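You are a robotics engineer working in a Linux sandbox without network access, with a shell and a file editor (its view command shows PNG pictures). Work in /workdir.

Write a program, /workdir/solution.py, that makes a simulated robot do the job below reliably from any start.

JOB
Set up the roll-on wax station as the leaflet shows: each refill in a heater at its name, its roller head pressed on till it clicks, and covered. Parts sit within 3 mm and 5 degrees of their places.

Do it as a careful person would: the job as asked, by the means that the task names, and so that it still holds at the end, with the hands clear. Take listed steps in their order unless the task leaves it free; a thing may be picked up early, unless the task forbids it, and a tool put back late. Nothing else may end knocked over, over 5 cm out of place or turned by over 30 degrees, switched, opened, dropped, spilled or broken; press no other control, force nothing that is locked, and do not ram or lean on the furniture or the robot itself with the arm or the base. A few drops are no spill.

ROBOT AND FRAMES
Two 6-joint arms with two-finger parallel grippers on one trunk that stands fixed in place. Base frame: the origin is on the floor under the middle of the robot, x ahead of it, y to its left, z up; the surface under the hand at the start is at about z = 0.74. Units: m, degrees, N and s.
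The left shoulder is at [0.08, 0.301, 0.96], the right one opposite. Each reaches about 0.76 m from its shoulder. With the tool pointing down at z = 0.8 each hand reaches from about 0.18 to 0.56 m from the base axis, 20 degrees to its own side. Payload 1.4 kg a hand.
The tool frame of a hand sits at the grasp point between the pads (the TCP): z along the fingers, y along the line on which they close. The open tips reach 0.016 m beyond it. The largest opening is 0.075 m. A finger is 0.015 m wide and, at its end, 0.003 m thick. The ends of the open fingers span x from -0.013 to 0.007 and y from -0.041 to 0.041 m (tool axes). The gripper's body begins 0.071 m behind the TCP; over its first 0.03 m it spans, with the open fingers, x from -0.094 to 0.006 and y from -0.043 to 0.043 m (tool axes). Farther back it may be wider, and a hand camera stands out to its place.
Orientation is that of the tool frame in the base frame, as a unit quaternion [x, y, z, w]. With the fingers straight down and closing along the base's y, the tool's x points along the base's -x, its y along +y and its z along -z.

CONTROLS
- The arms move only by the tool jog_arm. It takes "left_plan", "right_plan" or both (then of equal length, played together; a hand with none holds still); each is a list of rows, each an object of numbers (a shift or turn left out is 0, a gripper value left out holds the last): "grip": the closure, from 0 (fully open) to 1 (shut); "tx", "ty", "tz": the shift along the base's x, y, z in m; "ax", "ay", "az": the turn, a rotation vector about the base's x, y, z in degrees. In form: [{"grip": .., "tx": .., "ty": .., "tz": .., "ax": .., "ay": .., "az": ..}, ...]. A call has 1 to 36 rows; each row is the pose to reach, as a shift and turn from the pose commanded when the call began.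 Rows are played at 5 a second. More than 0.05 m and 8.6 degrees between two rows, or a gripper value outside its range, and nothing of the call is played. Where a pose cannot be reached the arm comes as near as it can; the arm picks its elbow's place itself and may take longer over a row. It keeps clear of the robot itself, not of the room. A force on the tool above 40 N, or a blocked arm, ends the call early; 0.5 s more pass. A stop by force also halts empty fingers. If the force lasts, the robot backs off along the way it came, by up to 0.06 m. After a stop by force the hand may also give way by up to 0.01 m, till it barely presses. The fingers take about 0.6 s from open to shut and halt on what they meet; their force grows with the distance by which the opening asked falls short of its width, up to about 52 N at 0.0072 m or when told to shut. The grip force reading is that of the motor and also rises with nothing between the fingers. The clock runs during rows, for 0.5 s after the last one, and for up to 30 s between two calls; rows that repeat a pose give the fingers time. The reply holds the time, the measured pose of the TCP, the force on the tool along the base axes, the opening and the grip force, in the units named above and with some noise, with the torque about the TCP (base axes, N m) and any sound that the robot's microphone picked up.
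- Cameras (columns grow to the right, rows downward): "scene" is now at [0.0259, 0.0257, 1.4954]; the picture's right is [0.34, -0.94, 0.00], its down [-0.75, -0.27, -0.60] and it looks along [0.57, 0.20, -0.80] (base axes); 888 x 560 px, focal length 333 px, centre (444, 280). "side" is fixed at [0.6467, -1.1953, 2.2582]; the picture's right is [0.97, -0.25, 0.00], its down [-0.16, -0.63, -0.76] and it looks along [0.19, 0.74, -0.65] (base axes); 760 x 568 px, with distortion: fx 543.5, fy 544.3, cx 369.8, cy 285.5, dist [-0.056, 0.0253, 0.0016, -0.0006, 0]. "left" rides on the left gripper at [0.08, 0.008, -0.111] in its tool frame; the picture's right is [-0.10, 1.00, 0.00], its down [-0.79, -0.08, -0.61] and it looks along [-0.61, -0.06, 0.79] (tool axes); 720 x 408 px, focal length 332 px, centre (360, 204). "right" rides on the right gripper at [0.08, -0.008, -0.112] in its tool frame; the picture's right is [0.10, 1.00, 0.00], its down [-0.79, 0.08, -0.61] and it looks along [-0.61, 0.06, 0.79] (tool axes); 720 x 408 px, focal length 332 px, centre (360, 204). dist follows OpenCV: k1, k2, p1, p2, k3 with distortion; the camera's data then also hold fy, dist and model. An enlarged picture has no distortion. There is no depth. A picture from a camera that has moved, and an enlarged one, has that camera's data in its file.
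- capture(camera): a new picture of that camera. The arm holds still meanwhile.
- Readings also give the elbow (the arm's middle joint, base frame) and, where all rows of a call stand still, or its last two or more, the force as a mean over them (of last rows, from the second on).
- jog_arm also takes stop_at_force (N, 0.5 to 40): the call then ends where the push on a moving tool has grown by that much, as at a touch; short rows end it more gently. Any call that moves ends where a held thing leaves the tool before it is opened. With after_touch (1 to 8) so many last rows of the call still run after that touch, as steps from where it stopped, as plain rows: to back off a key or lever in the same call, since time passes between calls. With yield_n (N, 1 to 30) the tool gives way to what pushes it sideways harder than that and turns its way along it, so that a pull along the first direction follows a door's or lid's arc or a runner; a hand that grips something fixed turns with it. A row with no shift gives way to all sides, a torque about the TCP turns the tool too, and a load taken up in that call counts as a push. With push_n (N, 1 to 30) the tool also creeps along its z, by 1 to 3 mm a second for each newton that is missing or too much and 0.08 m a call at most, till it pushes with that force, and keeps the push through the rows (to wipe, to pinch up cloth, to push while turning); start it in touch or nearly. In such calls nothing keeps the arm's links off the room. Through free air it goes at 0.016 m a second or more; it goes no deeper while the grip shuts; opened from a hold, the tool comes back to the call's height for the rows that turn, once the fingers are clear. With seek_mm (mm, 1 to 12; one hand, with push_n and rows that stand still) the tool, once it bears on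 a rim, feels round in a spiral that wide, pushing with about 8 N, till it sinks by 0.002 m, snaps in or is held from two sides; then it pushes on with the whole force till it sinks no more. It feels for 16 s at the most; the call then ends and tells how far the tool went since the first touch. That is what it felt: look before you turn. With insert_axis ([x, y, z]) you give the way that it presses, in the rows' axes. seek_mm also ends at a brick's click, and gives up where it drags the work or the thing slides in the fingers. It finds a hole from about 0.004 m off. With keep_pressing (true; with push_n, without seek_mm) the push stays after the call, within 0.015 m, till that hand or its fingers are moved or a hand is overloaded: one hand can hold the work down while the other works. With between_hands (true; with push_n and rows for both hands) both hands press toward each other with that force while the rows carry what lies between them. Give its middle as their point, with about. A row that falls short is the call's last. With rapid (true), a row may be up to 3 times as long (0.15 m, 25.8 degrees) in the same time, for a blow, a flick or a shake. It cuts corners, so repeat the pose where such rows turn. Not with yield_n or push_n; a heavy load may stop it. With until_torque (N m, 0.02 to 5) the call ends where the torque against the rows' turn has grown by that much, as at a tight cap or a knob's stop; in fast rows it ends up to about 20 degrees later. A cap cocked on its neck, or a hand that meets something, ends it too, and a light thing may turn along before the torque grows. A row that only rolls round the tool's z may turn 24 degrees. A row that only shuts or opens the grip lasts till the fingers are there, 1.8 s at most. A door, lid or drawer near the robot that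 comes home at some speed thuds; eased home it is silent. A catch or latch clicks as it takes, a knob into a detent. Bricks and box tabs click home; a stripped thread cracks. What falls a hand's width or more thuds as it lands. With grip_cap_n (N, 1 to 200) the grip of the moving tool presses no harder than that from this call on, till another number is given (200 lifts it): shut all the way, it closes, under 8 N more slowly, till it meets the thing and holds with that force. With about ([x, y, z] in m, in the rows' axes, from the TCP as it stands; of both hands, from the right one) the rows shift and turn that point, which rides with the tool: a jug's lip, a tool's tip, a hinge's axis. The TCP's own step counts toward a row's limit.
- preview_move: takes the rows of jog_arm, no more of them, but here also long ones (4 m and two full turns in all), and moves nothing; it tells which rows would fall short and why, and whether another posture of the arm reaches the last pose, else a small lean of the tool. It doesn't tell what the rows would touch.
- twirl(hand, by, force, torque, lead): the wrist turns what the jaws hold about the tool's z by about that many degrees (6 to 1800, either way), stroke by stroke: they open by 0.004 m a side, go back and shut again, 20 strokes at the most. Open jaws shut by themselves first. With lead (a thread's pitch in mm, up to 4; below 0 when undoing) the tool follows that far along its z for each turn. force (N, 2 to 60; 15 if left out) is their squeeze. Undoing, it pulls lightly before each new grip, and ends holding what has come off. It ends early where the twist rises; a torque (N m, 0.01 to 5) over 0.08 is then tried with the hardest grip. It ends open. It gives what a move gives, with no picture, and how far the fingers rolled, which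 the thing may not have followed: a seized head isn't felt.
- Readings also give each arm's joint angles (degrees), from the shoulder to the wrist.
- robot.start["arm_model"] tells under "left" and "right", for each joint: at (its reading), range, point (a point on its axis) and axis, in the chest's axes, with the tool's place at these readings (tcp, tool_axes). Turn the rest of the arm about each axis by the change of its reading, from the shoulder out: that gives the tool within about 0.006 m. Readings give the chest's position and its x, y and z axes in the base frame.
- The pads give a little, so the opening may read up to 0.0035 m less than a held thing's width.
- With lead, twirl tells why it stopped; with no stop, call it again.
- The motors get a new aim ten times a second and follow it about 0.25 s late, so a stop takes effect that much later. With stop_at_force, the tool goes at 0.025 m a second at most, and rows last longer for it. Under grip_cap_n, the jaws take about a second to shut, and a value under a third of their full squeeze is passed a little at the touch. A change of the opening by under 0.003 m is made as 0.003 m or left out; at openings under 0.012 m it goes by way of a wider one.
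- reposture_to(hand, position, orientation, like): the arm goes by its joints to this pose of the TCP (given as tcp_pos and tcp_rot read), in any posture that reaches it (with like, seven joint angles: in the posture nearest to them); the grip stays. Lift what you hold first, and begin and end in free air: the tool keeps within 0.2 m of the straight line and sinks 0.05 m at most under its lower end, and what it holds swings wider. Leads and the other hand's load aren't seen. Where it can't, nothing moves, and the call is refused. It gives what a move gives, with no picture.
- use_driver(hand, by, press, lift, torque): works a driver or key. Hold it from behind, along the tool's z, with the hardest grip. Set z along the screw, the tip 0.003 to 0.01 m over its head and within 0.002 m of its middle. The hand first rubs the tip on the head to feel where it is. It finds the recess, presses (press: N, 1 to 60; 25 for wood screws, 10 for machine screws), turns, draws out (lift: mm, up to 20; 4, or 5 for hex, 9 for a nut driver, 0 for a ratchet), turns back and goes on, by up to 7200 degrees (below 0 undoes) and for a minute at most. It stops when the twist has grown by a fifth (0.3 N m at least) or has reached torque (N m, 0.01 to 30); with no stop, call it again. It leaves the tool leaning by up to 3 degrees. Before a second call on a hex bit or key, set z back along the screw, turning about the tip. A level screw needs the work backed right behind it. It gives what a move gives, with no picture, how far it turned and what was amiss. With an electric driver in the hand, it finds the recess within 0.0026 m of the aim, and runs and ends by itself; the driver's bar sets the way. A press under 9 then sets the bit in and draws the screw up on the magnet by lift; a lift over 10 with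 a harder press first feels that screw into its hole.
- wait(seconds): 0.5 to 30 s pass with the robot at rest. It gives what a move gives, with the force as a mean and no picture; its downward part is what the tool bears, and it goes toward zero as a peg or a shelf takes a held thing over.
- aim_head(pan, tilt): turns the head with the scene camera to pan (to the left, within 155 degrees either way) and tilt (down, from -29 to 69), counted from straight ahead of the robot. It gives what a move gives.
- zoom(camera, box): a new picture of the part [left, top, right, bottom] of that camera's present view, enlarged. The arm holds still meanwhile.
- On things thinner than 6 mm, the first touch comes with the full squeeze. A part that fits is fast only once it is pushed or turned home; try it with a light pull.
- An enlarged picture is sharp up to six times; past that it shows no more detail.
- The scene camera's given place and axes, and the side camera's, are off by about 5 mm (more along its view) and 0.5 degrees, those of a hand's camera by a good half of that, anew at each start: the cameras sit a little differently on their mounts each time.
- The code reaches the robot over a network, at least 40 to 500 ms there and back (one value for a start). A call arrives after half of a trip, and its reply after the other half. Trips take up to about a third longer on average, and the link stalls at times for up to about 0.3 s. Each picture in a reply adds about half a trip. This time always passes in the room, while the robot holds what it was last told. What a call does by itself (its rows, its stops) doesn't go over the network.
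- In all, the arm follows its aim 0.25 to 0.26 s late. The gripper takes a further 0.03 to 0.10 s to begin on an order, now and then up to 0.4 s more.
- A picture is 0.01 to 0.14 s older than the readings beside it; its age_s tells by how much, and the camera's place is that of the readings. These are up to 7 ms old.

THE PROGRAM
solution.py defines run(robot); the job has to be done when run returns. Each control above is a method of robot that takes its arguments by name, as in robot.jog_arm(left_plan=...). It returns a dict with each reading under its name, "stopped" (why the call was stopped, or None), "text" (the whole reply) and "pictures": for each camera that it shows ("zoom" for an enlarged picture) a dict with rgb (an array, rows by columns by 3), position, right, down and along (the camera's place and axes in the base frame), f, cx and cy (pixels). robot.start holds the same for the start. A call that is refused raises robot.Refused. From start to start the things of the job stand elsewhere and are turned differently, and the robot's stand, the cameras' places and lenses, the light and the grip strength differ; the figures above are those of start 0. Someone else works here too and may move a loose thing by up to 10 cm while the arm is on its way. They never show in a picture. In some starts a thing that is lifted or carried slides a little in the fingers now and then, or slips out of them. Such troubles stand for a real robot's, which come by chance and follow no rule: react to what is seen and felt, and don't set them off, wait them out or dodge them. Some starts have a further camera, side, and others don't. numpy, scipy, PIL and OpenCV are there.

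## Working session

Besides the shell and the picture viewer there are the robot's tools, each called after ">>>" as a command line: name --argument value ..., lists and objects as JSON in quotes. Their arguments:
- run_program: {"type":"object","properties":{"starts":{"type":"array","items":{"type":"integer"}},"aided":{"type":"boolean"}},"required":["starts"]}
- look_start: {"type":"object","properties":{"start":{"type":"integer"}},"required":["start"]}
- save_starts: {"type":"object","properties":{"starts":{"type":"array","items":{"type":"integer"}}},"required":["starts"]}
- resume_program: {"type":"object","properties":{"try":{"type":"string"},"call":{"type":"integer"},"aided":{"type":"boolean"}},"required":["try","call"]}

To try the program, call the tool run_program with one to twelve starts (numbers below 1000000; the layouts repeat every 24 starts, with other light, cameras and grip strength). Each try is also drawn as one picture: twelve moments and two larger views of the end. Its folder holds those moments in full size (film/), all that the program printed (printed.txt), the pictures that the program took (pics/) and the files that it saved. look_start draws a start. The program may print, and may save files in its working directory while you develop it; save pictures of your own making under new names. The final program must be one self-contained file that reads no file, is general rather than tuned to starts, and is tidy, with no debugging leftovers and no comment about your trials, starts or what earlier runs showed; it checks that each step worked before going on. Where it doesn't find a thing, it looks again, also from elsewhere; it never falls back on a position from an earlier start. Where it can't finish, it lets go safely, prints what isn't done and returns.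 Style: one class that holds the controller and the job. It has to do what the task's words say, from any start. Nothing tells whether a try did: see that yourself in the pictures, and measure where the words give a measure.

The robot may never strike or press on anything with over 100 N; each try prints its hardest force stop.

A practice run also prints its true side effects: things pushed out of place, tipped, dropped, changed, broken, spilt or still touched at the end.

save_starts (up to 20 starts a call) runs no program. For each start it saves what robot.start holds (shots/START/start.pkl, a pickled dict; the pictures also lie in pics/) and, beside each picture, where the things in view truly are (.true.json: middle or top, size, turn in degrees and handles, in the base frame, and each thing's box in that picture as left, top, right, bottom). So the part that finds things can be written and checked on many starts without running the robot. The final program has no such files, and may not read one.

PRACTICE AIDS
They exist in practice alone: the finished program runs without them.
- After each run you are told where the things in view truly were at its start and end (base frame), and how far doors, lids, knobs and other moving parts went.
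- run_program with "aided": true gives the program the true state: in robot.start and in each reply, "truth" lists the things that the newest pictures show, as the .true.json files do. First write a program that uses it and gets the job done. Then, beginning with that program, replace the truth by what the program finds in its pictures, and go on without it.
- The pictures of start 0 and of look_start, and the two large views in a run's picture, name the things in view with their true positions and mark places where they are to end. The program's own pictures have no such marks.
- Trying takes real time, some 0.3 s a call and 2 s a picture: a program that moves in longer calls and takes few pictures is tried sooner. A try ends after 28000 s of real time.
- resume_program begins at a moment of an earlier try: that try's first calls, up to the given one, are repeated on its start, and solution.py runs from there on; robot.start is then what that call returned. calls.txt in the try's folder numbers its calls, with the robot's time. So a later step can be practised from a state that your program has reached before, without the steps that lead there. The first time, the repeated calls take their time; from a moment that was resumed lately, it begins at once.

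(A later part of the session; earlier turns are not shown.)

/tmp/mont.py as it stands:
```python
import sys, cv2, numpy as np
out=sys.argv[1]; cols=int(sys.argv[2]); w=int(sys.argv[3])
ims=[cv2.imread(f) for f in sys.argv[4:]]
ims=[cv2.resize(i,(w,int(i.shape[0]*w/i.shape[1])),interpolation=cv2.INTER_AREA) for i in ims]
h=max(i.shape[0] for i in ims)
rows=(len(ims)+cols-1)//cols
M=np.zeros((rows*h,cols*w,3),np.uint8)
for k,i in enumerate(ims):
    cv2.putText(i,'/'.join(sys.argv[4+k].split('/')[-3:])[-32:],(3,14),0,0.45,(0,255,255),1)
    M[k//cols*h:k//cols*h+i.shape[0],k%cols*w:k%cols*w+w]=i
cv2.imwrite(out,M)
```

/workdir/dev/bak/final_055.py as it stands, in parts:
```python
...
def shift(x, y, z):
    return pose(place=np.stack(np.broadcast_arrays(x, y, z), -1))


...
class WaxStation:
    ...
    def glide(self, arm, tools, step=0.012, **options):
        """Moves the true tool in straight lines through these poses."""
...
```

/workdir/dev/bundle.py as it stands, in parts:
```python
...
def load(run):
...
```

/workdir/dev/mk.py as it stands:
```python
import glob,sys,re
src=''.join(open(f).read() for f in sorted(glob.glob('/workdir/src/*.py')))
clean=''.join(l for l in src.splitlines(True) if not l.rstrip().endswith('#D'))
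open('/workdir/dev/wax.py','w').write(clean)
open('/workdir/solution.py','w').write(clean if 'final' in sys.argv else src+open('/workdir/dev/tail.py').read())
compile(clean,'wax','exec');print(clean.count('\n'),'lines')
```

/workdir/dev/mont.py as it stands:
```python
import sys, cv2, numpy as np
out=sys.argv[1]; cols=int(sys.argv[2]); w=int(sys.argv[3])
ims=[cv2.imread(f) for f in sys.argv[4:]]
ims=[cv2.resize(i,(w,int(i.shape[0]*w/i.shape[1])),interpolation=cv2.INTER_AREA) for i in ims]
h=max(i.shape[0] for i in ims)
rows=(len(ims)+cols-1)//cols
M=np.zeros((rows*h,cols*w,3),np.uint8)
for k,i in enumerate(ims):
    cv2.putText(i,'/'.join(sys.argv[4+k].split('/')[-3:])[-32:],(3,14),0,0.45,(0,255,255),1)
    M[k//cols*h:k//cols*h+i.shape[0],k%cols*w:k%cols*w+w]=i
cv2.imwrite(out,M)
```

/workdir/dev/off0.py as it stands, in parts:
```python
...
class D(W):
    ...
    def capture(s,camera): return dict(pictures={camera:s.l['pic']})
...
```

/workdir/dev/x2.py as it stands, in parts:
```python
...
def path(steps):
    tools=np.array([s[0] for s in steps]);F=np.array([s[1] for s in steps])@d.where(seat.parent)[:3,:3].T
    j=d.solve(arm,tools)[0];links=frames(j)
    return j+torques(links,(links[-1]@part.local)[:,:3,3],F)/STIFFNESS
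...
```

```bash
cd /workdir && sed -n 1640,2011p solution.py
```

```text
    def oversee(self, arm, part):
        """Looks at a part near this arm's hand from the other one, which is parked in view of the dock."""
        if part is arm.load:
            self.loosen(part, self.wobble(part, arm, (0.4, 0.1, 0.4), (0.2, 1.5, 0.2)))
        return self.track(self.photograph(self.other(arm), part))

    def pick(self, step):
        arm, part = step.arm, step.part
        tool, opening = self.where(part) @ step.grasp, min(step.width + 0.018, OPENING)
        hovers = [pose(place=way * far) @ tool for far in (0.07, 0.09, 0.06, 0.05, 0.11)
                  for way in (unit(UP - tool[:3, 2]), UP)]
        self.go_above(arm, hovers, opening=OPENING, grip_cap_n=200)
        self.loosen(part, self.wobble(part, None, (1.5, 1.5, 0.5), (1, 1, 2)))
        picture = self.watch(arm, part)
        self.reconsider(picture, part)
        self.glide(arm, [shift(0, 0, 0.022) @ self.where(part) @ step.grasp], opening=opening)
        part.lost = part not in picture.seen
        self.watch(arm, part)
        tool = self.where(part) @ step.grasp
        self.settle(arm, shift(0, 0, 0.022) @ tool, (2, 2, 8))
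        self.glide(arm, [tool], step=0.007)
        self.watch(arm, part)
        self.settle(arm, self.where(part) @ step.grasp, (2.5, 2.5, 1.5))
        self.grip(arm, 0, look_up(GRIPS, part.kind).force)
        astray = untwist(inv(self.where(arm)) @ self.where(part) @ step.grasp)
        if abs(arm.opening + 0.0015 - step.width) > 0.005 + 0.05 * step.skew:
            part.lost = True
            raise Setback(f"the fingers did not close on the {part.kind}")
        self.put(part, arm, twist(astray * [1, 0, 1, 0, 1, 0]) @ inv(step.grasp))
        self.loosen(part, self.wobble(part, arm, (1.5, 0.6, 1.5), (1, 1.2, 1)))
        self.loosen(part, self.wobble(part, arm, 0, np.degrees(step.skew) / 2, (step.grasp @ PADS)[:3, 3]))
        arm.load, arm.held_width, arm.misses = part, arm.opening - 0.03 * step.skew, 0
        self.lift_clear(arm)
        self.watch(arm)

    def let_go(self, arm):
        """Takes the push off the hand, opens the fingers and draws them up clear of what they held."""
        clear = 0.05
        if arm.load:
            part = self.unload(arm)
            fingers = apply(self.where(arm), hand_balls(0)[:20, :3])
            clear = apply(part.local, part.shape.corners)[:, 2].max() - fingers[:, 2].min() + 0.03
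        eased = arm.joints + np.clip(arm.command - arm.joints, -1.5 * FRICTION, 1.5 * FRICTION)
        self.play(arm, [eased] * 2, opening=arm.opening + 0.016)
        self.lift(arm, clear)

    def set_down(self, step):
        arm, part = step.arm, step.part
        place = step.place @ step.flip
        self.go_above(arm, [shift(0, 0, far) @ place @ inv(part.local) for far in (0.05, 0.035)])
        self.watch(arm)
        tool = shift(0, 0, -MM) @ place @ inv(part.local)
        self.glide(arm, [shift(0, 0, 0.012) @ tool])
        self.glide(arm, [tool], step=0.005)
        self.settle(arm, tool, (9, 9, 3), tries=1)
        self.let_go(arm)
        self.forget(part)
        self.search([part.kind], place[:3, 3])

    def bear(self, arm, tools, forces, point):
        """Leads the tool through these poses; the soft joints turn their head start into the forces at its point."""
        joints = self.solve(arm, tools)[0]
        links = frames(joints)
        give = 1 / STIFFNESS + arm.error[6:12]
        path = joints + give * torques(links, links[-1][..., :3, :] @ np.r_[point, 1], forces)
        return self.follow(arm, path[1:], path[0])

    def insert(self, step, seat):
        """Leads the held part to its seat, trying corner after corner, and lets it go there."""
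        arm, part, how = step.arm, step.part, seat.how

        def tools(poses):
            return self.where(seat.parent) @ seat.local @ poses @ step.flip @ inv(part.local)

        def upright(height):
            return tools(shift(0, 0, np.array(height) * MM))

        self.go_above(arm, upright(how.depth + np.array([35, 25, 18])))
        self.watch(arm, seat.parent)
        self.oversee(arm, part)
        ways, tried = [entry(seat.parent.kind, corner) for corner in CORNERS], np.zeros(len(CORNERS))
        heights = []
        for _ in range(3):
            boxes = self.obstacles([seat.parent])
            costs = tried + [self.strain(arm, tools(way.poses), arm.opening, boxes, True).max() for way in ways]
            if np.isinf(costs.min()):
                raise Setback(f"there is no room to lead the {part.kind} in")
            way = ways[costs.argmin()]
            tried[costs.argmin()] += 1.5
            self.glide(arm, [tools(shift(0, 0, 2 * MM) @ way.poses[0])])
            self.watch(arm, seat.parent)
            self.oversee(arm, part)
            self.settle(arm, tools(way.poses[0]), (1.2, 1.2, 5), part.local[:3, 3])
            self.bear(arm, tools(way.poses), way.forces @ self.where(seat.parent)[:3, :3].T, part.local[:3, 3])
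            if how.push:
                forces = np.interp(np.arange(12), [0, 5, 8, 11], [2, how.push, how.push, 2])
                self.bear(arm, upright([0] * 12), np.outer(-forces, UP), part.local[:3, 3])
            if seat.parent.parent:
                self.covariance += self.tipping(seat.parent)
            self.watch(arm)
            self.oversee(arm, part)
            heights.append(self.astray(part, seat)[2])
            if heights[-1] < how.entered:
                break
            self.lift(arm, (how.depth + 16 - heights[-1]) * MM)
            self.straighten()
            self.oversee(arm, part)
        else:
            if part.kind == "cover" and min(heights) > how.depth + 4.5:
                self.turn_over(part)
            raise Setback(f"the {part.kind} does not go in")
        if not how.push:
            self.glide(arm, [upright(how.drop - 2)], step=0.008)
        self.let_go(arm)

    def turn_over(self, cover):
        """A cover that stays on top of the roller is not open below: takes another of its faces for the open one."""
        self.cover_turns += 1
        self.put(cover, cover.parent, cover.local @ cover.shape.lookalikes[self.cover_turns % 2])
        self.loosen(cover, self.wobble(cover, cover.parent, 1, 1.5))

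    def astray(self, part, seat):
        """How far the part's middle is from where it belongs, in mm along the seat's axes."""
        place = inv(self.where(seat.parent) @ seat.local) @ self.where(part)
        return (apply(place, part.shape.middle[None])[0] - part.shape.middle) / MM

    def upright_pose(self, head):
        """The pose of a head that may be cocked, set upright about the top of its roller."""
        top = shift(0, 0, 0.029)
        return pose((self.where(head.parent) @ head.home)[:3, :3], (self.where(head) @ top)[:3, 3]) @ inv(top)

    def best_pressings(self, head):
        """For both arms, the cost of each way to press on the head, its force and the direction of that."""
        place = self.upright_pose(head)
        tools = place @ pressings()
        directions = unit(np.clip(pressings()[:, :3, 2] * (0.2, 0.2, 0), -0.1, 0.1) - UP) @ place[:3, :3].T
        forces = np.array([strength(self.solve(arm, tools)[0], FINGERTIP, directions) for arm in self.arms])
        costs = [self.strain(arm, tools, ASTRIDE, self.obstacles([head]))
                 + self.strain(arm, shift(0, 0, 0.015) @ tools, ASTRIDE, []) for arm in self.arms]
        costs += 0.5 * np.maximum(FIRM_PUSH - forces, 0) + 2 * np.arccos(-tools[:, 2, 2].clip(-1, 1)) ** 2
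        return costs + 3 * tools[:, 2, 1] ** 2, np.minimum(forces, FIRM_PUSH), directions

    def press(self, head, seat):
        """Presses a head that sits on the neck with the fingertips, ever harder till it clicks or they slide."""
        costs, forces, directions = self.best_pressings(head)
        costs += seat.pressed
        hand, way = np.unravel_index(costs.argmin(), costs.shape)
        if np.isinf(costs.min()):
            raise Setback(f"no hand gets at the {head.kind}")
        arm, pressing = self.arms[hand], pressings()[way]
        seat.pressed = seat.pressed + np.outer([each is arm for each in self.arms],
                                               np.exp(-(offset(pressings(), pressing) ** 2).sum(1) / 0.03))

        def tool(height):
            return shift(0, 0, height * MM) @ self.upright_pose(head) @ pressing

        def push(first, last):
            each = np.linspace(first, last, 4)[[0, 1, 2, 3, 3, 3]]
            self.bear(arm, np.array([tool(-1)] * 6), np.outer(each, directions[way]), FINGERTIP)

        self.go_above(arm, [tool(far) for far in (35, 25, 15)], opening=ASTRIDE, grip_cap_n=200)
        self.watch(arm, head)
        self.glide(arm, [tool(8)])
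        self.watch(arm, head)
        self.settle(arm, tool(6), (1.2, 1.2, 4), FINGERTIP)
        self.glide(arm, [tool(-1)], step=0.003)
        force = 0
        while force < forces[hand, way] and (force < 12 or not self.clicked):
            last, force = force, min(force + 4, forces[hand, way])
            push(last, force)
            if norm((inv(tool(0)) @ self.where(arm))[:3, 3] * (1, 1, 0.6)) > 0.0095:
                break
        push(force, 0)
        self.lift(arm, 0.04)

    # The job

    def seat_in(self, bay):
        """The next place to fill in a bay, or None if it is full."""
        stack = self.stacks[bay]
        if len(stack) == len(STACKS[bay]):
            return None
        kind = STACKS[bay][len(stack)]
        parent, spot = (stack[-1], (0, 0)) if stack else (self.find("dock")[0], (BAYS[bay] * MM, 6 * MM))
        how = look_up(FITS, parent.kind)
        seat = self.seats.setdefault((bay, kind), Record(bay=bay, kind=kind, how=how, local=shift(*spot, how.seat * MM),
                                                         penalty=0, pressed=0, detours=0, setbacks=0, delay=0))
        seat.parent = parent
        return seat

    def open_seat(self):
        """The next place to fill: layer by layer and the far bay first, unless the near bay's part would bar it.

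        A place whose part cannot be had for now lets the others go first.
        """
        bays = sorted(range(3), key=lambda each: -self.find("dock")[0].local[0, 0] * BAYS[each])
        far, _, near = seats = [self.seat_in(bay) for bay in bays]
        seat = min(filter(None, seats), key=lambda each: len(self.stacks[each.bay]) + each.delay, default=None)
        if far and not far.delay and seat is near:
            home = self.where(seat.parent) @ seat.local
            boxes = [(home @ frame, half) for frame, half in SHAPES[KINDS[seat.kind][0]].boxes]
            if self.last_grasps(far, boxes).min() > self.last_grasps(far).min() + 3:
                return far
        return seat

    def inspect(self, thing, arm=None, wanted=lambda: True):
        """Looks closely at a thing, from up to three sides till it is as wanted. Tells whether it was seen."""
        middle, earlier, seen = apply(self.where(thing), thing.shape.middle[None])[0], [], False
        arm = arm or self.lookout(middle)
        self.park(self.other(arm))
        for slant in (45, 30, 45):
            if any(self.aim(arm, middle, reach + norm(thing.shape.half), earlier, slant) for reach in (0.24, 0.32)):
                self.track(self.photograph(arm))
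                seen |= thing in self.track(self.photograph(arm, thing)).seen
                if seen and wanted():
                    break
        thing.lost = not seen
        return seen

    def sits(self, part, seat, arm, height):
        """Looks whether a part that no hand touches is over its seat, and less than that height above it."""
        def as_wanted():
            astray = self.astray(part, seat)
            return norm(astray[:2]) < 5 and -4 < astray[2] < height and norm(part.local[:2, 2]) < radians(8)

        self.loosen(part, self.wobble(part, part, (1, 1, 3), 2))
        return (part in self.oversee(arm, part).seen and as_wanted()
                or self.inspect(part, arm, as_wanted) and as_wanted())

    def confirm(self, part, seat, arm, flip=np.eye(4)):
        """Makes sure that a part that has left the hand is home, and presses a head; else it counts as loose again."""
        part.home = seat.local @ flip
        self.straighten()
        self.put(part, seat.parent, part.home @ shift(0, 0, 0.003 * ("head" in part.kind)))
        done = self.sits(part, seat, arm, seat.how.placed)
        if done and "head" in part.kind:
            for _ in range(3):
                try:
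                    self.press(part, seat)
                except Setback:
                    self.recover()
                done = self.clicked or self.sits(part, seat, arm, 0.7)
                if done or part.lost:
                    break
        if not done:
            self.detach(part)
            raise Setback(f"the {part.kind} does not sit in its place")
        part.lost = False
        self.stacks[seat.bay].append(part)

    def refresh(self):
        """Finds again what was not where it had been."""
        dock = self.find("dock")[0]
        self.straighten()
        if any(thing.lost for thing in sum(self.stacks, [dock])):
            self.searching = True
            if not self.inspect(dock):
                self.follow_dock(dock)
            self.searching = False
        for stack in self.stacks:
            while stack and stack[-1].lost and not self.inspect(stack[-1]):
                self.detach(stack.pop())
            for part in stack:
                part.lost = False
        for thing in list(self.things):
            if thing.lost and thing.parent is None and thing in self.things:
                self.forget(thing)
                self.search([thing.kind] * (thing.kind not in FITTINGS), thing.local[:3, 3])

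    def advance(self, seat):
        """Takes one part one step toward the seat."""
        self.clicked = False
        if not self.at_hand(seat.kind):
            if seat.setbacks % 2 == 0:
                self.things.append(self.new_thing(seat.kind))
                return self.confirm(self.things[-1], seat, self.arms[0])
            self.search([seat.kind])
            if not self.at_hand(seat.kind):
                seat.delay += 1
                raise Setback(f"no {seat.kind} is to be found")
        step = self.plan(self.at_hand(seat.kind), seat)
        alike = np.outer([arm is step.arm for arm in self.arms], np.exp(-grasp_distances(seat.kind, step.grasp) ** 2))
        try:
            if not step.arm.load:
                self.pick(step)
        except Setback:
            step.part.penalty = step.part.penalty + alike
            raise
        if not step.final:
            seat.detours += 1
            return self.set_down(step)
        seat.penalty = seat.penalty + alike + alike[:, grasps(seat.kind).twins]
        step.arm.misses += 1
        try:
            self.insert(step, seat)
        except Setback as trouble:
            if self.clicked and step.arm.load:
                self.let_go(step.arm)
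            if step.arm.load or norm(self.astray(step.part, seat)[:2]) > 15:
                raise trouble
            self.recover()
        self.confirm(step.part, seat, step.arm, step.flip)

    def at_hand(self, kind):
        """The part that a hand holds, or else the loose parts of this kind."""
        return [arm.load for arm in self.arms if arm.load] or [part for part in self.find(kind) if not part.parent]

    def recover(self):
        """Brings the hands clear after a setback."""
        self.searching = False
        for arm in self.arms:
            with suppress(Setback):
                if arm.load:
                    self.lift_clear(arm)
                elif abs(arm.joints - arm.rest).max() > radians(6):
                    self.let_go(arm)

    def put_away(self, arm):
        """Sets down what the hand holds, wherever there is room."""
        part = arm.load
        if part:
            places, _, oddness = self.stagings(part)
            costs = self.table_grasps(part, places) + oddness
            step = len(places) and self.cheapest(part, self.first_grasps(part), costs, places, False)
            if not step or np.isinf(step.cost):
                raise Setback(f"there is no room to set the {part.kind} down")
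            self.set_down(step)

    def assemble(self):
        """Fills seat after seat, and looks the stacks over at the end."""
        checked = False
        for _ in range(MOST_STEPS):
            seat = None
            try:
                self.refresh()
                seat = self.open_seat()
                if not any(arm.load and not (seat and arm.load.kind == seat.kind) for arm in self.arms):
                    if seat:
                        checked = False
                        self.advance(seat)
                    elif checked:
                        return
                    else:
                        checked = all([self.inspect(stack[-1]) for stack in self.stacks])
                else:
                    self.put_away(self.arms[self.arms[0].load is None])
            except Setback as trouble:
                self.recover()
                if seat:
                    seat.setbacks += 1
                    if seat.setbacks > MOST_SETBACKS:
                        raise
        raise Setback("too many steps went wrong")

    def run(self):
        try:
            self.survey()
            self.assemble()
        except Setback as trouble:
            print(f"Stopped, since {trouble}.")
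        for arm in self.arms:
            for action in (self.put_away, self.park):
                with suppress(Setback):
                    action(arm)
        for stack, kinds in zip(self.stacks, STACKS):
            if len(stack) < len(kinds):
                print(f"Not done at the {kinds[1].split()[0]} bay: {', '.join(kinds[len(stack):])}.")


def run(robot):
    WaxStation(robot).run()
```

```bash
cd /workdir && sed -n 290,375p runs/055_start108/calls.txt | awk '{printf "%s %s %s; ", $1,$2,$4}'; echo; python3 - <<'E'
import glob,os
calls=[l.split() for l in open('runs/055_start108/calls.txt')]
pc=[c for c in calls if c[3] in('capture','zoom')]
pics=sorted(p for p in glob.glob('runs/055_start108/pics/*.png') if not os.path.basename(p).startswith('000'))
print(len(pc),len(pics))
for c,p in zip(pc,pics):
    if 290<int(c[0])<375: print(c[0],c[1],os.path.basename(p),end='; ')
E
```

```text
290 597.6 capture; 291 601.0 jog_arm; 292 601.2 capture; 293 602.7 jog_arm; 294 604.3 jog_arm; 295 604.6 capture; 296 606.1 jog_arm; 297 608.2 jog_arm; 298 610.0 jog_arm; 299 610.3 capture; 300 617.1 jog_arm; 301 617.4 capture; 302 619.5 jog_arm; 303 620.9 jog_arm; 304 622.6 jog_arm; 305 624.4 jog_arm; 306 630.5 jog_arm; 307 630.8 capture; 308 631.8 zoom; 309 639.0 jog_arm; 310 639.3 capture; 311 642.5 jog_arm; 312 642.8 capture; 313 644.2 jog_arm; 314 645.6 jog_arm; 315 645.9 capture; 316 648.3 jog_arm; 317 650.2 jog_arm; 318 650.5 capture; 319 654.7 jog_arm; 320 655.0 capture; 321 655.9 zoom; 322 658.0 jog_arm; 323 658.2 capture; 324 659.0 zoom; 325 660.4 jog_arm; 326 666.6 jog_arm; 327 669.7 jog_arm; 328 670.0 capture; 329 670.9 zoom; 330 672.9 jog_arm; 331 674.8 jog_arm; 332 675.1 zoom; 333 680.6 jog_arm; 334 681.0 capture; 335 682.8 jog_arm; 336 683.1 capture; 337 685.0 jog_arm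; 338 686.8 jog_arm; 339 688.6 jog_arm; 340 690.4 jog_arm; 341 692.2 jog_arm; 342 694.0 jog_arm; 343 702.4 jog_arm; 344 702.7 capture; 345 706.1 jog_arm; 346 706.5 capture; 347 707.9 jog_arm; 348 709.3 jog_arm; 349 709.6 capture; 350 711.0 jog_arm; 351 713.0 jog_arm; 352 715.0 jog_arm; 353 715.3 capture; 354 721.0 jog_arm; 355 721.3 capture; 356 723.3 jog_arm; 357 724.5 jog_arm; 358 726.4 jog_arm; 359 733.8 jog_arm; 360 734.9 jog_arm; 361 735.9 reposture_to; 362 740.6 jog_arm; 363 740.9 capture; 364 743.0 jog_arm; 365 744.4 jog_arm; 366 745.4 jog_arm; 367 747.0 jog_arm; 368 748.9 jog_arm; 369 755.0 jog_arm; 370 755.3 capture; 371 756.4 zoom; 372 761.1 jog_arm; 373 761.4 capture; 374 764.1 jog_arm; 375 764.4 capture; 
247 247
292 601.2 337_right.png; 295 604.6 340_right.png; 299 610.3 344_right.png; 301 617.4 347_right.png; 307 630.8 353_right.png; 308 631.8 354_zoom.png; 310 639.3 356_right.png; 312 642.8 358_right.png; 315 645.9 361_right.png; 318 650.5 365_right.png; 320 655.0 367_right.png; 321 655.9 368_zoom.png; 323 658.2 370_right.png; 324 659.0 371_zoom.png; 328 670.0 375_right.png; 329 670.9 376_zoom.png; 332 675.1 379_zoom.png; 334 681.0 381_right.png; 336 683.1 383_right.png; 344 702.7 392_right.png; 346 706.5 394_right.png; 349 709.6 397_right.png; 353 715.3 401_right.png; 355 721.3 403_right.png; 363 740.9 412_right.png; 370 755.3 419_right.png; 371 756.4 420_zoom.png; 373 761.4 423_right.png; 
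```

```bash
cd /workdir && P=runs/055_start108/pics; python3 dev/mont.py /tmp/m.png 3 600 $P/383_right.png $P/392_right.png $P/394_right.png $P/397_right.png $P/401_right.png $P/403_right.png $P/412_right.png $P/419_right.png runs/055_start108/film/08_721s.png; python3 - <<'E'
import json
for n in ['383_right','392_right','394_right','397_right','401_right','403_right','412_right','419_right']:
    d=json.load(open(f'/workdir/runs/055_start108/pics/{n}.json'))
    print(n,d.get('position'),d.get('along'))
E
```

```text
383_right [0.5033, -0.085, 1.0376] [0.1684, -0.5976, -0.7839]
392_right [0.3802, -0.3695, 0.8551] [0.9437, 0.2423, -0.2253]
394_right [0.4038, -0.3635, 0.8079] [0.946, 0.2496, -0.2065]
397_right [0.4041, -0.3648, 0.7873] [0.947, 0.2439, -0.2093]
401_right [0.4078, -0.3662, 0.8371] [0.9483, 0.2431, -0.2042]
403_right [0.5428, -0.3787, 0.9497] [-0.1155, 0.0223, -0.9931]
412_right [0.542, -0.3783, 0.9513] [-0.1083, 0.0245, -0.9939]
419_right [0.3966, -0.4198, 1.0777] [0.5084, 0.3351, -0.7933]
```

View /tmp/m.png

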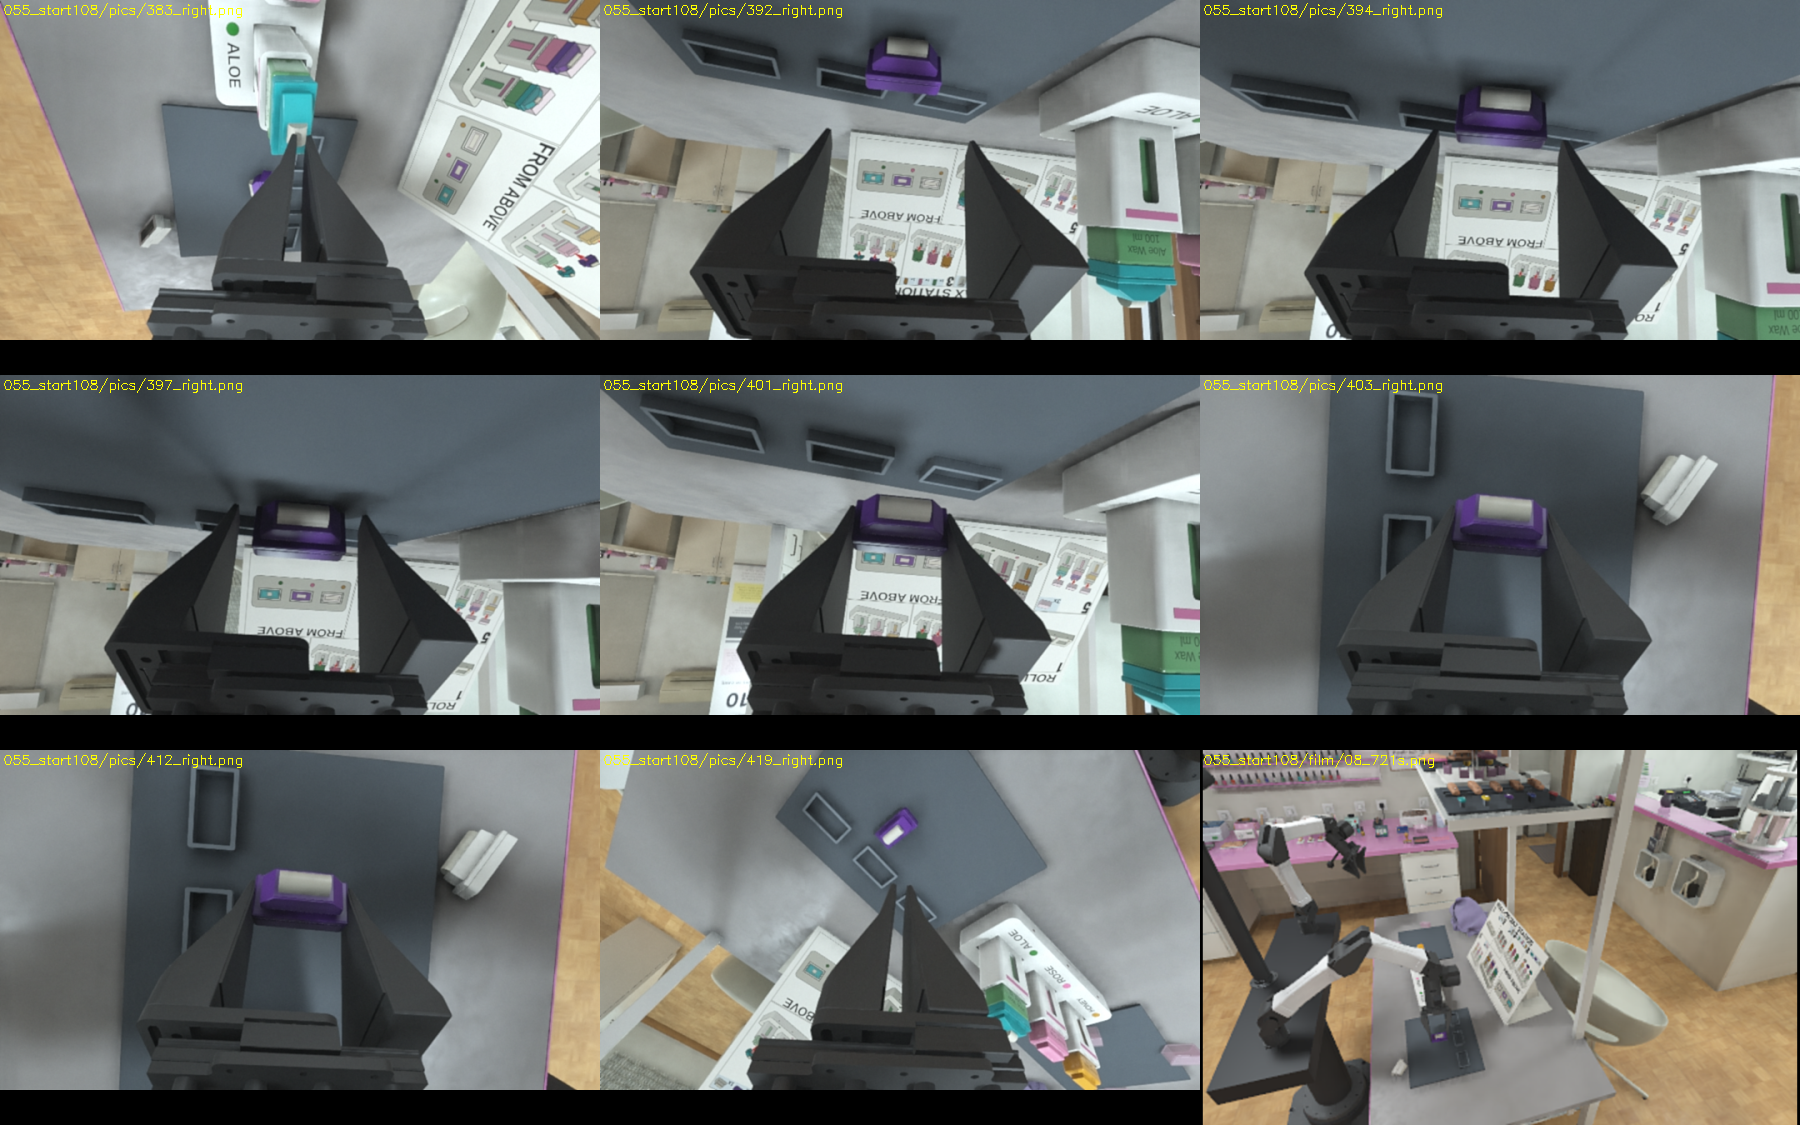

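```bash
cd /workdir && cat > solution.py <<'E'
def show(r):
    print(r.get("stopped"), r.get("right_tcp_pos"), r.get("right_ft_force"), r.get("right_gripper_width"))
    for t in r.get("truth") or []:
        if "medium" in str(t.get("name")): print(t)
def run(robot):
    print(robot.start.get("text"))
    show(robot.start)
    show(robot.capture(camera="right"))
    show(robot.zoom(camera="side", box=[200,200,400,400]))
    show(robot.capture(camera="side"))
    for i in range(8):
        show(robot.jog_arm(right_plan=[{"tz": -0.002}]))
        show(robot.capture(camera="right"))
E
```

```text
(no output)
```

>>> resume_program --try "055_start108" --call 356 --aided true

```text
start 108: the program ran to its end; ended at 737 s after 19 calls; force stops 0; side effects: wax head1 is still touched; wax right is still touched; picture: runs/056_start108/film.png
truly, at the start (base frame, m): wax heater dock middle [0.513, -0.073, 0.759], turned -85.0 degrees; heater sleeve middle [0.508, 0.205, 0.798], turned -109.0 degrees; honey wax refill middle [0.587, -0.275, 0.807], turned -90.0 degrees; roller cover middle [0.554, 0.37, 0.757], turned -38.0 degrees; heater sleeve middle [0.626, 0.313, 0.798], turned -107.0 degrees; rose wax refill middle [0.587, -0.36, 0.807], turned -90.0 degrees; roller cover middle [0.405, 0.236, 0.758], turned 141.0 degrees; heater sleeve middle [0.683, 0.046, 0.785], turned 67.0 degrees; aloe wax refill middle [0.587, -0.445, 0.807], turned -90.0 degrees; roller cover middle [0.52, 0.119, 0.76], turned -16.0 degrees; wide roller head middle [0.392, -0.424, 0.751], turned 57.0 degrees; medium roller head middle [0.532, -0.333, 0.759], turned -78.0 degrees; narrow roller head middle [0.424, -0.353, 0.759], turned -72.0 degrees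; left wax station board middle [0.532, 0.22, 0.744], turned -90.0 degrees; right wax station board middle [0.532, -0.36, 0.748], turned -90.0 degrees
truly, at the end (base frame, m): wax heater dock middle [0.513, -0.072, 0.759], turned -85.0 degrees; heater sleeve middle [0.525, -0.157, 0.804], turned 94.0 degrees; honey wax refill middle [0.513, 0.013, 0.825], turned -86.0 degrees; roller cover middle [0.554, 0.37, 0.757], turned -38.0 degrees; heater sleeve middle [0.518, -0.072, 0.804], turned -86.0 degrees; rose wax refill middle [0.517, -0.072, 0.825], turned -86.0 degrees; roller cover middle [0.405, 0.236, 0.758], turned 141.0 degrees; heater sleeve middle [0.513, 0.013, 0.804], turned -86.0 degrees; aloe wax refill middle [0.525, -0.157, 0.825], turned -86.0 degrees; roller cover middle [0.52, 0.119, 0.76], turned -16.0 degrees; wide roller head middle [0.392, -0.424, 0.751], turned 57.0 degrees; medium roller head middle [0.523, -0.386, 0.77], turned -2.0 degrees; narrow roller head middle [0.525, -0.157, 0.893], turned 95.0 degrees; right wax station board middle [0.532, -0.36, 0.748], turned -90.0 degrees; folded spa shorts middle [0.784, -0.451, 0.583], turned -1.0 degrees; wax station leaflet middle [0.825, -0.123, 0.873], turned -83.0 degrees
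truly, parts that move: nail bar stool seat turns from 0 (shut) to 360 (open) degrees: 0 at the start, 0 to 0 on the way, 0 at the end
.77], 'size': [0.049, 0.025, 0.03], 'yaw': -2.0, 'tilt': 28, 'foot_top_z': [0.751, 0.789]}
None None None None
{'name': 'medium roller head', 'centre': [0.523, -0.386, 0.77], 'size': [0.049, 0.025, 0.03], 'yaw': -2.0, 'tilt': 28, 'foot_top_z': [0.751, 0.789]}
None [0.5264, -0.3819, 0.7682] [-0.6, -0.1, 2.1] 0.0488
{'name': 'medium roller head', 'centre': [0.523, -0.386, 0.77], 'size': [0.049, 0.025, 0.03], 'yaw': -2.0, 'tilt': 28, 'foot_top_z': [0.751, 0.789]}
None None None None
{'name': 'medium roller head', 'centre': [0.523, -0.386, 0.77], 'size': [0.049, 0.025, 0.03], 'yaw': -2.0, 'tilt': 28, 'foot_top_z': [0.751, 0.789]}
None [0.5265, -0.3816, 0.7681] [-2.3, -0.1, 2.8] 0.0488
{'name': 'medium roller head', 'centre': [0.523, -0.386, 0.77], 'size': [0.049, 0.025, 0.03], 'yaw': -2.0, 'tilt': 28, 'foot_top_z': [0.751, 0.789]}
None None None None
{'name': 'medium roller head', 'centre': [0.523, -0.386, 0.77], 'size': [0.049, 0.025, 0.03], 'yaw': -2.0, 'tilt': 28, 'foot_top_z': [0.751, 0.789]}
None [0.5266, -0.3815, 0.7682] [-1.8, 0.1, 3.6] 0.0488
{'name': 'medium roller head', 'centre': [0.523, -0.386, 0.77], 'size': [0.049, 0.025, 0.03], 'yaw': -2.0, 'tilt': 28, 'foot_top_z': [0.751, 0.789]}
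None None None None
{'name': 'medium roller head', 'centre': [0.523, -0.386, 0.77], 'size': [0.049, 0.025, 0.03], 'yaw': -2.0, 'tilt': 28, 'foot_top_z': [0.751, 0.789]}
None [0.5266, -0.3818, 0.768] [-3.8, 0.0, 4.1] 0.0488
{'name': 'medium roller head', 'centre': [0.523, -0.386, 0.77], 'size': [0.049, 0.025, 0.03], 'yaw': -2.0, 'tilt': 28, 'foot_top_z': [0.751, 0.789]}
None None None None
{'name': 'medium roller head', 'centre': [0.523, -0.386, 0.77], 'size': [0.049, 0.025, 0.03], 'yaw': -2.0, 'tilt': 28, 'foot_top_z': [0.751, 0.789]}
None [0.5266, -0.3816, 0.7681] [-4.6, -0.5, 4.1] 0.0488
{'name': 'medium roller head', 'centre': [0.523, -0.386, 0.77], 'size': [0.049, 0.025, 0.03], 'yaw': -2.0, 'tilt': 28, 'foot_top_z': [0.751, 0.789]}
None None None None
{'name': 'medium roller head', 'centre': [0.523, -0.386, 0.77], 'size': [0.049, 0.025, 0.03], 'yaw': -2.0, 'tilt': 28, 'foot_top_z': [0.751, 0.789]}
None [0.5266, -0.3819, 0.768] [-4.9, -0.7, 6.0] 0.0488
{'name': 'medium roller head', 'centre': [0.523, -0.386, 0.77], 'size': [0.049, 0.025, 0.03], 'yaw': -2.0, 'tilt': 28, 'foot_top_z': [0.751, 0.789]}
None None None None
{'name': 'medium roller head', 'centre': [0.523, -0.386, 0.77], 'size': [0.049, 0.025, 0.03], 'yaw': -2.0, 'tilt': 28, 'foot_top_z': [0.751, 0.789]}
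```

```bash
cd /workdir && cp dev/bak/final_055.py solution.py; head -c 2500 runs/056_start108/printed.txt; ls runs/056_start108/pics runs/056_start108/film
```

```text
clock: 723.3
left_tcp_pos: [0.2989, 0.4399, 1.0413]
left_tcp_rot: [0.218, 0.898, -0.086, 0.372]
left_ft_force: [1.3, 0.3, 2.3]
left_torque: [-0.04, 0.03, 0.05]
left_gripper_width: 0.0506
left_grip_force: 0.0
left_joint angles: [-47.7, -10.4, 0.0, 104.5, 70.8, 47.2, -69.0]
left_elbow: [0.0419, 0.2798, 1.22]
right_tcp_pos: [0.5272, -0.3819, 0.7731]
right_tcp_rot: [-0.659, 0.683, -0.197, -0.247]
right_ft_force: [-1.7, 1.6, 2.2]
right_torque: [0.04, 0.08, -0.04]
right_gripper_width: 0.0488
right_grip_force: 28.6
right_joint angles: [6.2, 68.7, 0.0, 59.2, 62.1, 125.6, -78.5]
right_elbow: [0.3239, -0.2709, 1.056]
right joints allow a turn about the tool's z of: [200.0, -30.0]
chest position: [-0.0001, 0.0001, 0.9601]
chest axes: [[1.0, 0.0, 0.0], [0.0, 1.0, 0.0], [0.0, 0.0, 1.0]]
None [0.5272, -0.3819, 0.7731] [-1.7, 1.6, 2.2] 0.0488
{'name': 'medium roller head', 'centre': [0.524, -0.386, 0.775], 'size': [0.049, 0.025, 0.03], 'yaw': -2.0, 'tilt': 28, 'foot_top_z': [0.756, 0.794]}
None None None None
{'name': 'medium roller head', 'centre': [0.524, -0.386, 0.775], 'size': [0.049, 0.025, 0.03], 'yaw': -2.0, 'tilt': 28, 'foot_top_z': [0.756, 0.794]}
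None None None None
{'name': 'medium roller head', 'centre': [0.524, -0.386, 0.775], 'size': [0.049, 0.025, 0.03], 'yaw': -2.0, 'tilt': 28, 'foot_top_z': [0.756, 0.794]}
None None None None
{'name': 'medium roller head', 'centre': [0.524, -0.386, 0.775], 'size': [0.049, 0.025, 0.03], 'yaw': -2.0, 'tilt': 28, 'foot_top_z': [0.756, 0.794]}
None [0.5258, -0.3816, 0.7692] [-1.2, -0.2, 0.6] 0.0488
{'name': 'medium roller head', 'centre': [0.523, -0.386, 0.771], 'size': [0.049, 0.025, 0.03], 'yaw': -2.0, 'tilt': 28, 'foot_top_z': [0.751, 0.79]}
None None None None
{'name': 'medium roller head', 'centre': [0.523, -0.386, 0.771], 'size': [0.049, 0.025, 0.03], 'yaw': -2.0, 'tilt': 28, 'foot_top_z': [0.751, 0.79]}
None [0.5262, -0.3816, 0.7683] [-1.0, -1.2, 0.3] 0.0488
{'name': 'medium roller head', 'centre': [0.523, -0.386, 0.77], 'size': [0.049, 0.025, 0.03], 'yaw': -2.0, 'tilt': 28, 'foot_top_z': [0.751, 0.789]}
None None None None
{'name': 'medium roller head', 'centre': [0.523, -0.386, 0.77], 'size': [0.049, 0.025, 0.03], 'yaw': -2.0, 'tilt': 28, 'foot_top_z': [0.751, 0.789]}
None [0.5264, -0.3819, 0.7682] [-0.6, -0.1, 2.1] 0.0488
{'name': 'medium roller head', 'centre': [0.523, -0.386, 0.77], 'size': [0.049, 0.025, 0.03], 'yaw': -2.0, 'tilt': 28, 'foot_top_z': [0.751, 0.789]}
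None None None None
{'name': 'medium roller hearuns/056_start108/film:
00_0s.png
01_25s.png
02_64s.png
03_85s.png
04_116s.png
05_180s.png
06_231s.png
07_317s.png
08_397s.png
09_494s.png
10_685s.png
11_737s.png

runs/056_start108/pics:
407_right.json
407_right.png
408_zoom.json
408_zoom.png
409_side.json
409_side.png
411_right.json
411_right.png
413_right.json
413_right.png
415_right.json
415_right.png
417_right.json
417_right.png
419_right.json
419_right.png
421_right.json
421_right.png
423_right.json
423_right.png
425_right.json
425_right.png
```

```bash
cd /workdir && grep -n "0.012) @ tool\]\|step=0.005" src/*.py && python3 - <<'E'
import re,glob
for f in glob.glob('/workdir/src/*.py'):
    s=open(f).read()
    a="""        self.glide(arm, [shift(0, 0, 0.012) @ tool])
        self.glide(arm, [tool], step=0.005)
"""
    b="""        self.glide(arm, [shift(0, 0, 0.018) @ tool])
        self.glide(arm, [tool], step=0.002)
"""
    if a in s:
        open(f,'w').write(s.replace(a,b)); print('changed',f)
E
python3 dev/mk.py final; diff solution.py dev/bak/final_055.py; cp solution.py dev/bak/final_057.py; sed -n 1,28p solution.py; sed -n 300,405p solution.py
```

```text
src/h_job.py:85:        self.glide(arm, [shift(0, 0, 0.012) @ tool])
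src/h_job.py:86:        self.glide(arm, [tool], step=0.005)
changed /workdir/src/h_job.py
2011 lines
1693,1694c1693,1694
<         self.glide(arm, [shift(0, 0, 0.018) @ tool])
<         self.glide(arm, [tool], step=0.002)
---
>         self.glide(arm, [shift(0, 0, 0.012) @ tool])
>         self.glide(arm, [tool], step=0.005)
"""Sets up the roll-on wax station in the leaflet's order: sleeves, refills, roller heads, covers.

The hand cameras match edge models of the parts. A Kalman filter turns the matches into the places of
the parts and into corrections for the soft arms. Lengths are in metres, model drawings in millimetres.
"""
from contextlib import suppress
from functools import lru_cache
from types import SimpleNamespace as Record

import cv2
import numpy as np
from numpy import radians
from numpy.linalg import inv, norm
from scipy.spatial import ConvexHull
from scipy.spatial.transform import Rotation

MM = 0.001
TABLE = 0.74
UP = np.array([0.0, 0.0, 1.0])
MOST_STEPS = 70     # for the whole job
MOST_SETBACKS = 7   # for one part
AWKWARD = 6         # the cost of a grasp from which a skewed pinch is worth a thought
FIRM_PUSH = 28      # N, the hardest push on a roller head
ASTRIDE = 0.006     # the opening with which the fingertips press on a roller


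# Rigid motions as 4 x 4 matrices; leading array dimensions broadcast.

    shape.screens.append(hull(np.vstack([ring(102, 150, 0, z, -42) for z in (-59, -100)]) * MM))
    return shape


BAYS = (-85, 0, 85)
ANY_SIDE = ((0, 0), (0, 90), (1, 90), (0, 180))
LEANING = np.array([turn(2, radians(yaw)) @ turn(0, radians(lean)) @ turn(2, radians(roll))
                    for yaw in range(0, 360, 8) for lean in range(20, 170, 20) for roll in range(0, 180, 30)])
SHEET = shift(0, 0, 0.002) @ turn(0, radians(63))
SHAPES = {
    "dock": model([[ring(260, 96, 12, z, facets=6) for z in (0, 38)]],
                  [ring(60.5, 36.5, 0, 38, x, 6) for x in BAYS] + [disc(5.5, 38, x - 25, -30, 8) for x in BAYS],
                  3.0),
    "board": model([[ring(270, 230, 0, z) for z in (0, 8)]], step=5.0,
                   boxes=[box((-0.135, -0.115, -0.05), (0.135, 0.115, 0.008))]),
    "leaflet": model([[apply(SHEET, ring(420, 297, 0, z, 0, 148.5)) for z in (-2, 0)]], step=6.0, roughness=3,
                     boxes=[(SHEET @ shift(0, 0.1485, -0.06), np.array([0.21, 0.1485, 0.06]))]),
    "sleeve": model([[ring(59, 35, 5.8, z, facets=4) for z in (0, 100)]],
                    [ring(50.2, 26.2, 0, 100)] + on_both_faces(ring(13.4, 44, 2.3, 17.5, 0, 59.6, 2))
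                    + on_both_faces(ring(44, 5.7, 0, 17.5, 0, 90)), rests=ANY_SIDE, rolls=[180]),
    "refill": model([[ring(49 - 2 * cut, 25 - 2 * cut, 2.5 - cut / 2, z)
                      for cut, z in ((0, 0), (0, 109.4), (0.7, 111.1), (2.4, 111.8))],
                     [ring(36, 15, 1.3, z) for z in (111.8, 118.6)]], rests=ANY_SIDE[:3]),
    "wide head": head_model(39.7, 36, 0.77),
    "medium head": head_model(28, 24),
    "narrow head": head_model(16.6, 12),
    "cover": model([[ring(49, 25, 2.6, z) for z in (0, 23.7)]], [ring(41.5, 17.3, 0, 0)[::-1]], 1.5,
                   rests=ANY_SIDE[::2], rolls=[90, 180, 270]),
}

# Name: shape, how many there are, and the colour as redness and yellowness (None: white).
KINDS = {
    "dock": ("dock", 1, None),
    "leaflet": ("leaflet", 1, None),
    "board": ("board", 2, (-0.065, -0.07)),
    "honey refill": ("refill", 1, (0.25, 0.6)),
    "rose refill": ("refill", 1, (0.34, 0.0)),
    "aloe refill": ("refill", 1, (-0.3, 0.08)),
    "sleeve": ("sleeve", 3, None),
    "medium head": ("medium head", 1, (0.3, -0.33)),
    "narrow head": ("narrow head", 1, (-0.72, -0.32)),
    "cover": ("cover", 3, (0.08, -0.03)),
    "wide head": ("wide head", 1, None),
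}

# The large things, with the x, y and turns within which they are looked for.
FITTINGS = {
    "dock": Record(x=(0.3, 0.72), y=(-0.4, 0.4), yaw=(0, 360)),
    "leaflet": Record(x=(0.58, 0.85), y=(-0.45, 0.45), yaw=(-125, -55)),
    "board": Record(x=(0.3, 0.72), y=(-0.6, 0.6), yaw=(0, 180)),
}

# What makes a match believable: how well the picture backs the model's edges, the share of these that is in view,
# how much better it backs them than lines beside them, and how many edge points that amounts to.
PROOF = {
    "dock": Record(support=0.88, shown=0.75, contrast=-1, merit=0),
    "leaflet": Record(support=0.8, shown=0.45, contrast=-1, merit=0),
    "board": Record(support=0.72, shown=0.5, contrast=-1, merit=0),
    "sleeve": Record(support=0.78, shown=0.7, contrast=0.33, merit=48),
    "refill": Record(support=0.78, shown=0.7, contrast=0.33, merit=30),
    "wide head": Record(support=0.78, shown=0.7, contrast=0.33, merit=68),
    "head": Record(support=0.76, shown=0.7, contrast=0.3, merit=40),
    "cover": Record(support=0.78, shown=0.7, contrast=0.33, merit=20),
}

# For each shape of part: the heights in mm where the pads may go, their force in N, and the turns about its x in
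# degrees after which it can be laid down.
GRIPS = {
    "sleeve": Record(heights=(84, 50, 16), force=25, rolls=[90]),
    "refill": Record(heights=(102, 60), force=25, rolls=[90]),
    "head": Record(heights=[9.5], force=30, rolls=[108]),
    "cover": Record(heights=[17], force=20, rolls=[90, 180]),
}

# How the next part is fitted to each thing, in mm, degrees and N.
#   seat, depth: its foot's height on the thing, and how far it slides in
#   mouth, sense: the opening, and whether the part goes into it (1) or has it (-1)
#   lean, aside, sweep, side: how it leans, how far from the middle it lands, how far and how hard it is then drawn
#   stages: the axes along which it is drawn, and how deep it is led meanwhile
#   push, drop: how hard it is then pressed, or else from how far above its seat it is let go
#   entered, placed: how far above its seat it may be once it has found the opening, and once it has been let go
FITS = {
    "dock": Record(seat=14, depth=24, mouth=(60.5, 36.5), sense=1, lean=(5, 8), aside=5, sweep=3, side=1.5,
                   stages=[((1, 1), 7)], push=0, drop=2, entered=20.5, placed=4),
    "sleeve": Record(seat=12, depth=88, mouth=(50.2, 26.2), sense=1, lean=(5, 9), aside=3, sweep=6, side=1.0,
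                     stages=[((1, 1), 7)], push=0, drop=10, entered=84.5, placed=4),
    "refill": Record(seat=111.8, depth=7, mouth=(37, 16), sense=-1, lean=(5, 11), aside=3, sweep=10, side=1.3,
                     stages=[((1, 1), 7)], push=8, drop=0, entered=5.5, placed=6),
    "wide head": Record(seat=11.4, depth=12, mouth=(41.5, 17.3), sense=-1, lean=(6, 10), aside=(1.5, 2.5), sweep=12,
                        side=2, stages=[((1, 1), 9)], push=5, drop=0, entered=2.5, placed=2.2),
    "head": Record(seat=11.4, depth=12, mouth=(41.5, 17.3), sense=-1, lean=(5, 10), aside=3, sweep=(8, 12),
                   side=(1, 2), stages=[((0, 1), 7), ((1, 0), 12)], push=5, drop=0, entered=2.5, placed=2.2),
}
CORNERS = ((1, 1), (-1, -1), (1, -1), (-1, 1))
STACKS = (("sleeve", "honey refill", "wide head", "cover"), ("sleeve", "rose refill", "medium head", "cover"),
          ("sleeve", "aloe refill", "narrow head", "cover"))
TABLE_TOP = box((0.2, -1, 0), (1.2, 1, TABLE))
ROOM = [box((-0.3, -0.6, 0.6), (0.19, 0.6, 0.895)), box((0.25, -1, 1.38), (1.2, 1, 1.5))]
UNSEEN_PARTS = box((0.24, -0.7, TABLE), (0.8, 0.7, 0.88))
UNSEEN_LEAFLET = shift(0.66, 0, TABLE) @ turn(1, radians(-63)) @ shift(0.15, 0, -0.06), np.array([0.15, 0.6, 0.06])


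def look_up(table, kind):
    return table.get(kind) or table[kind.split()[-1]]
```

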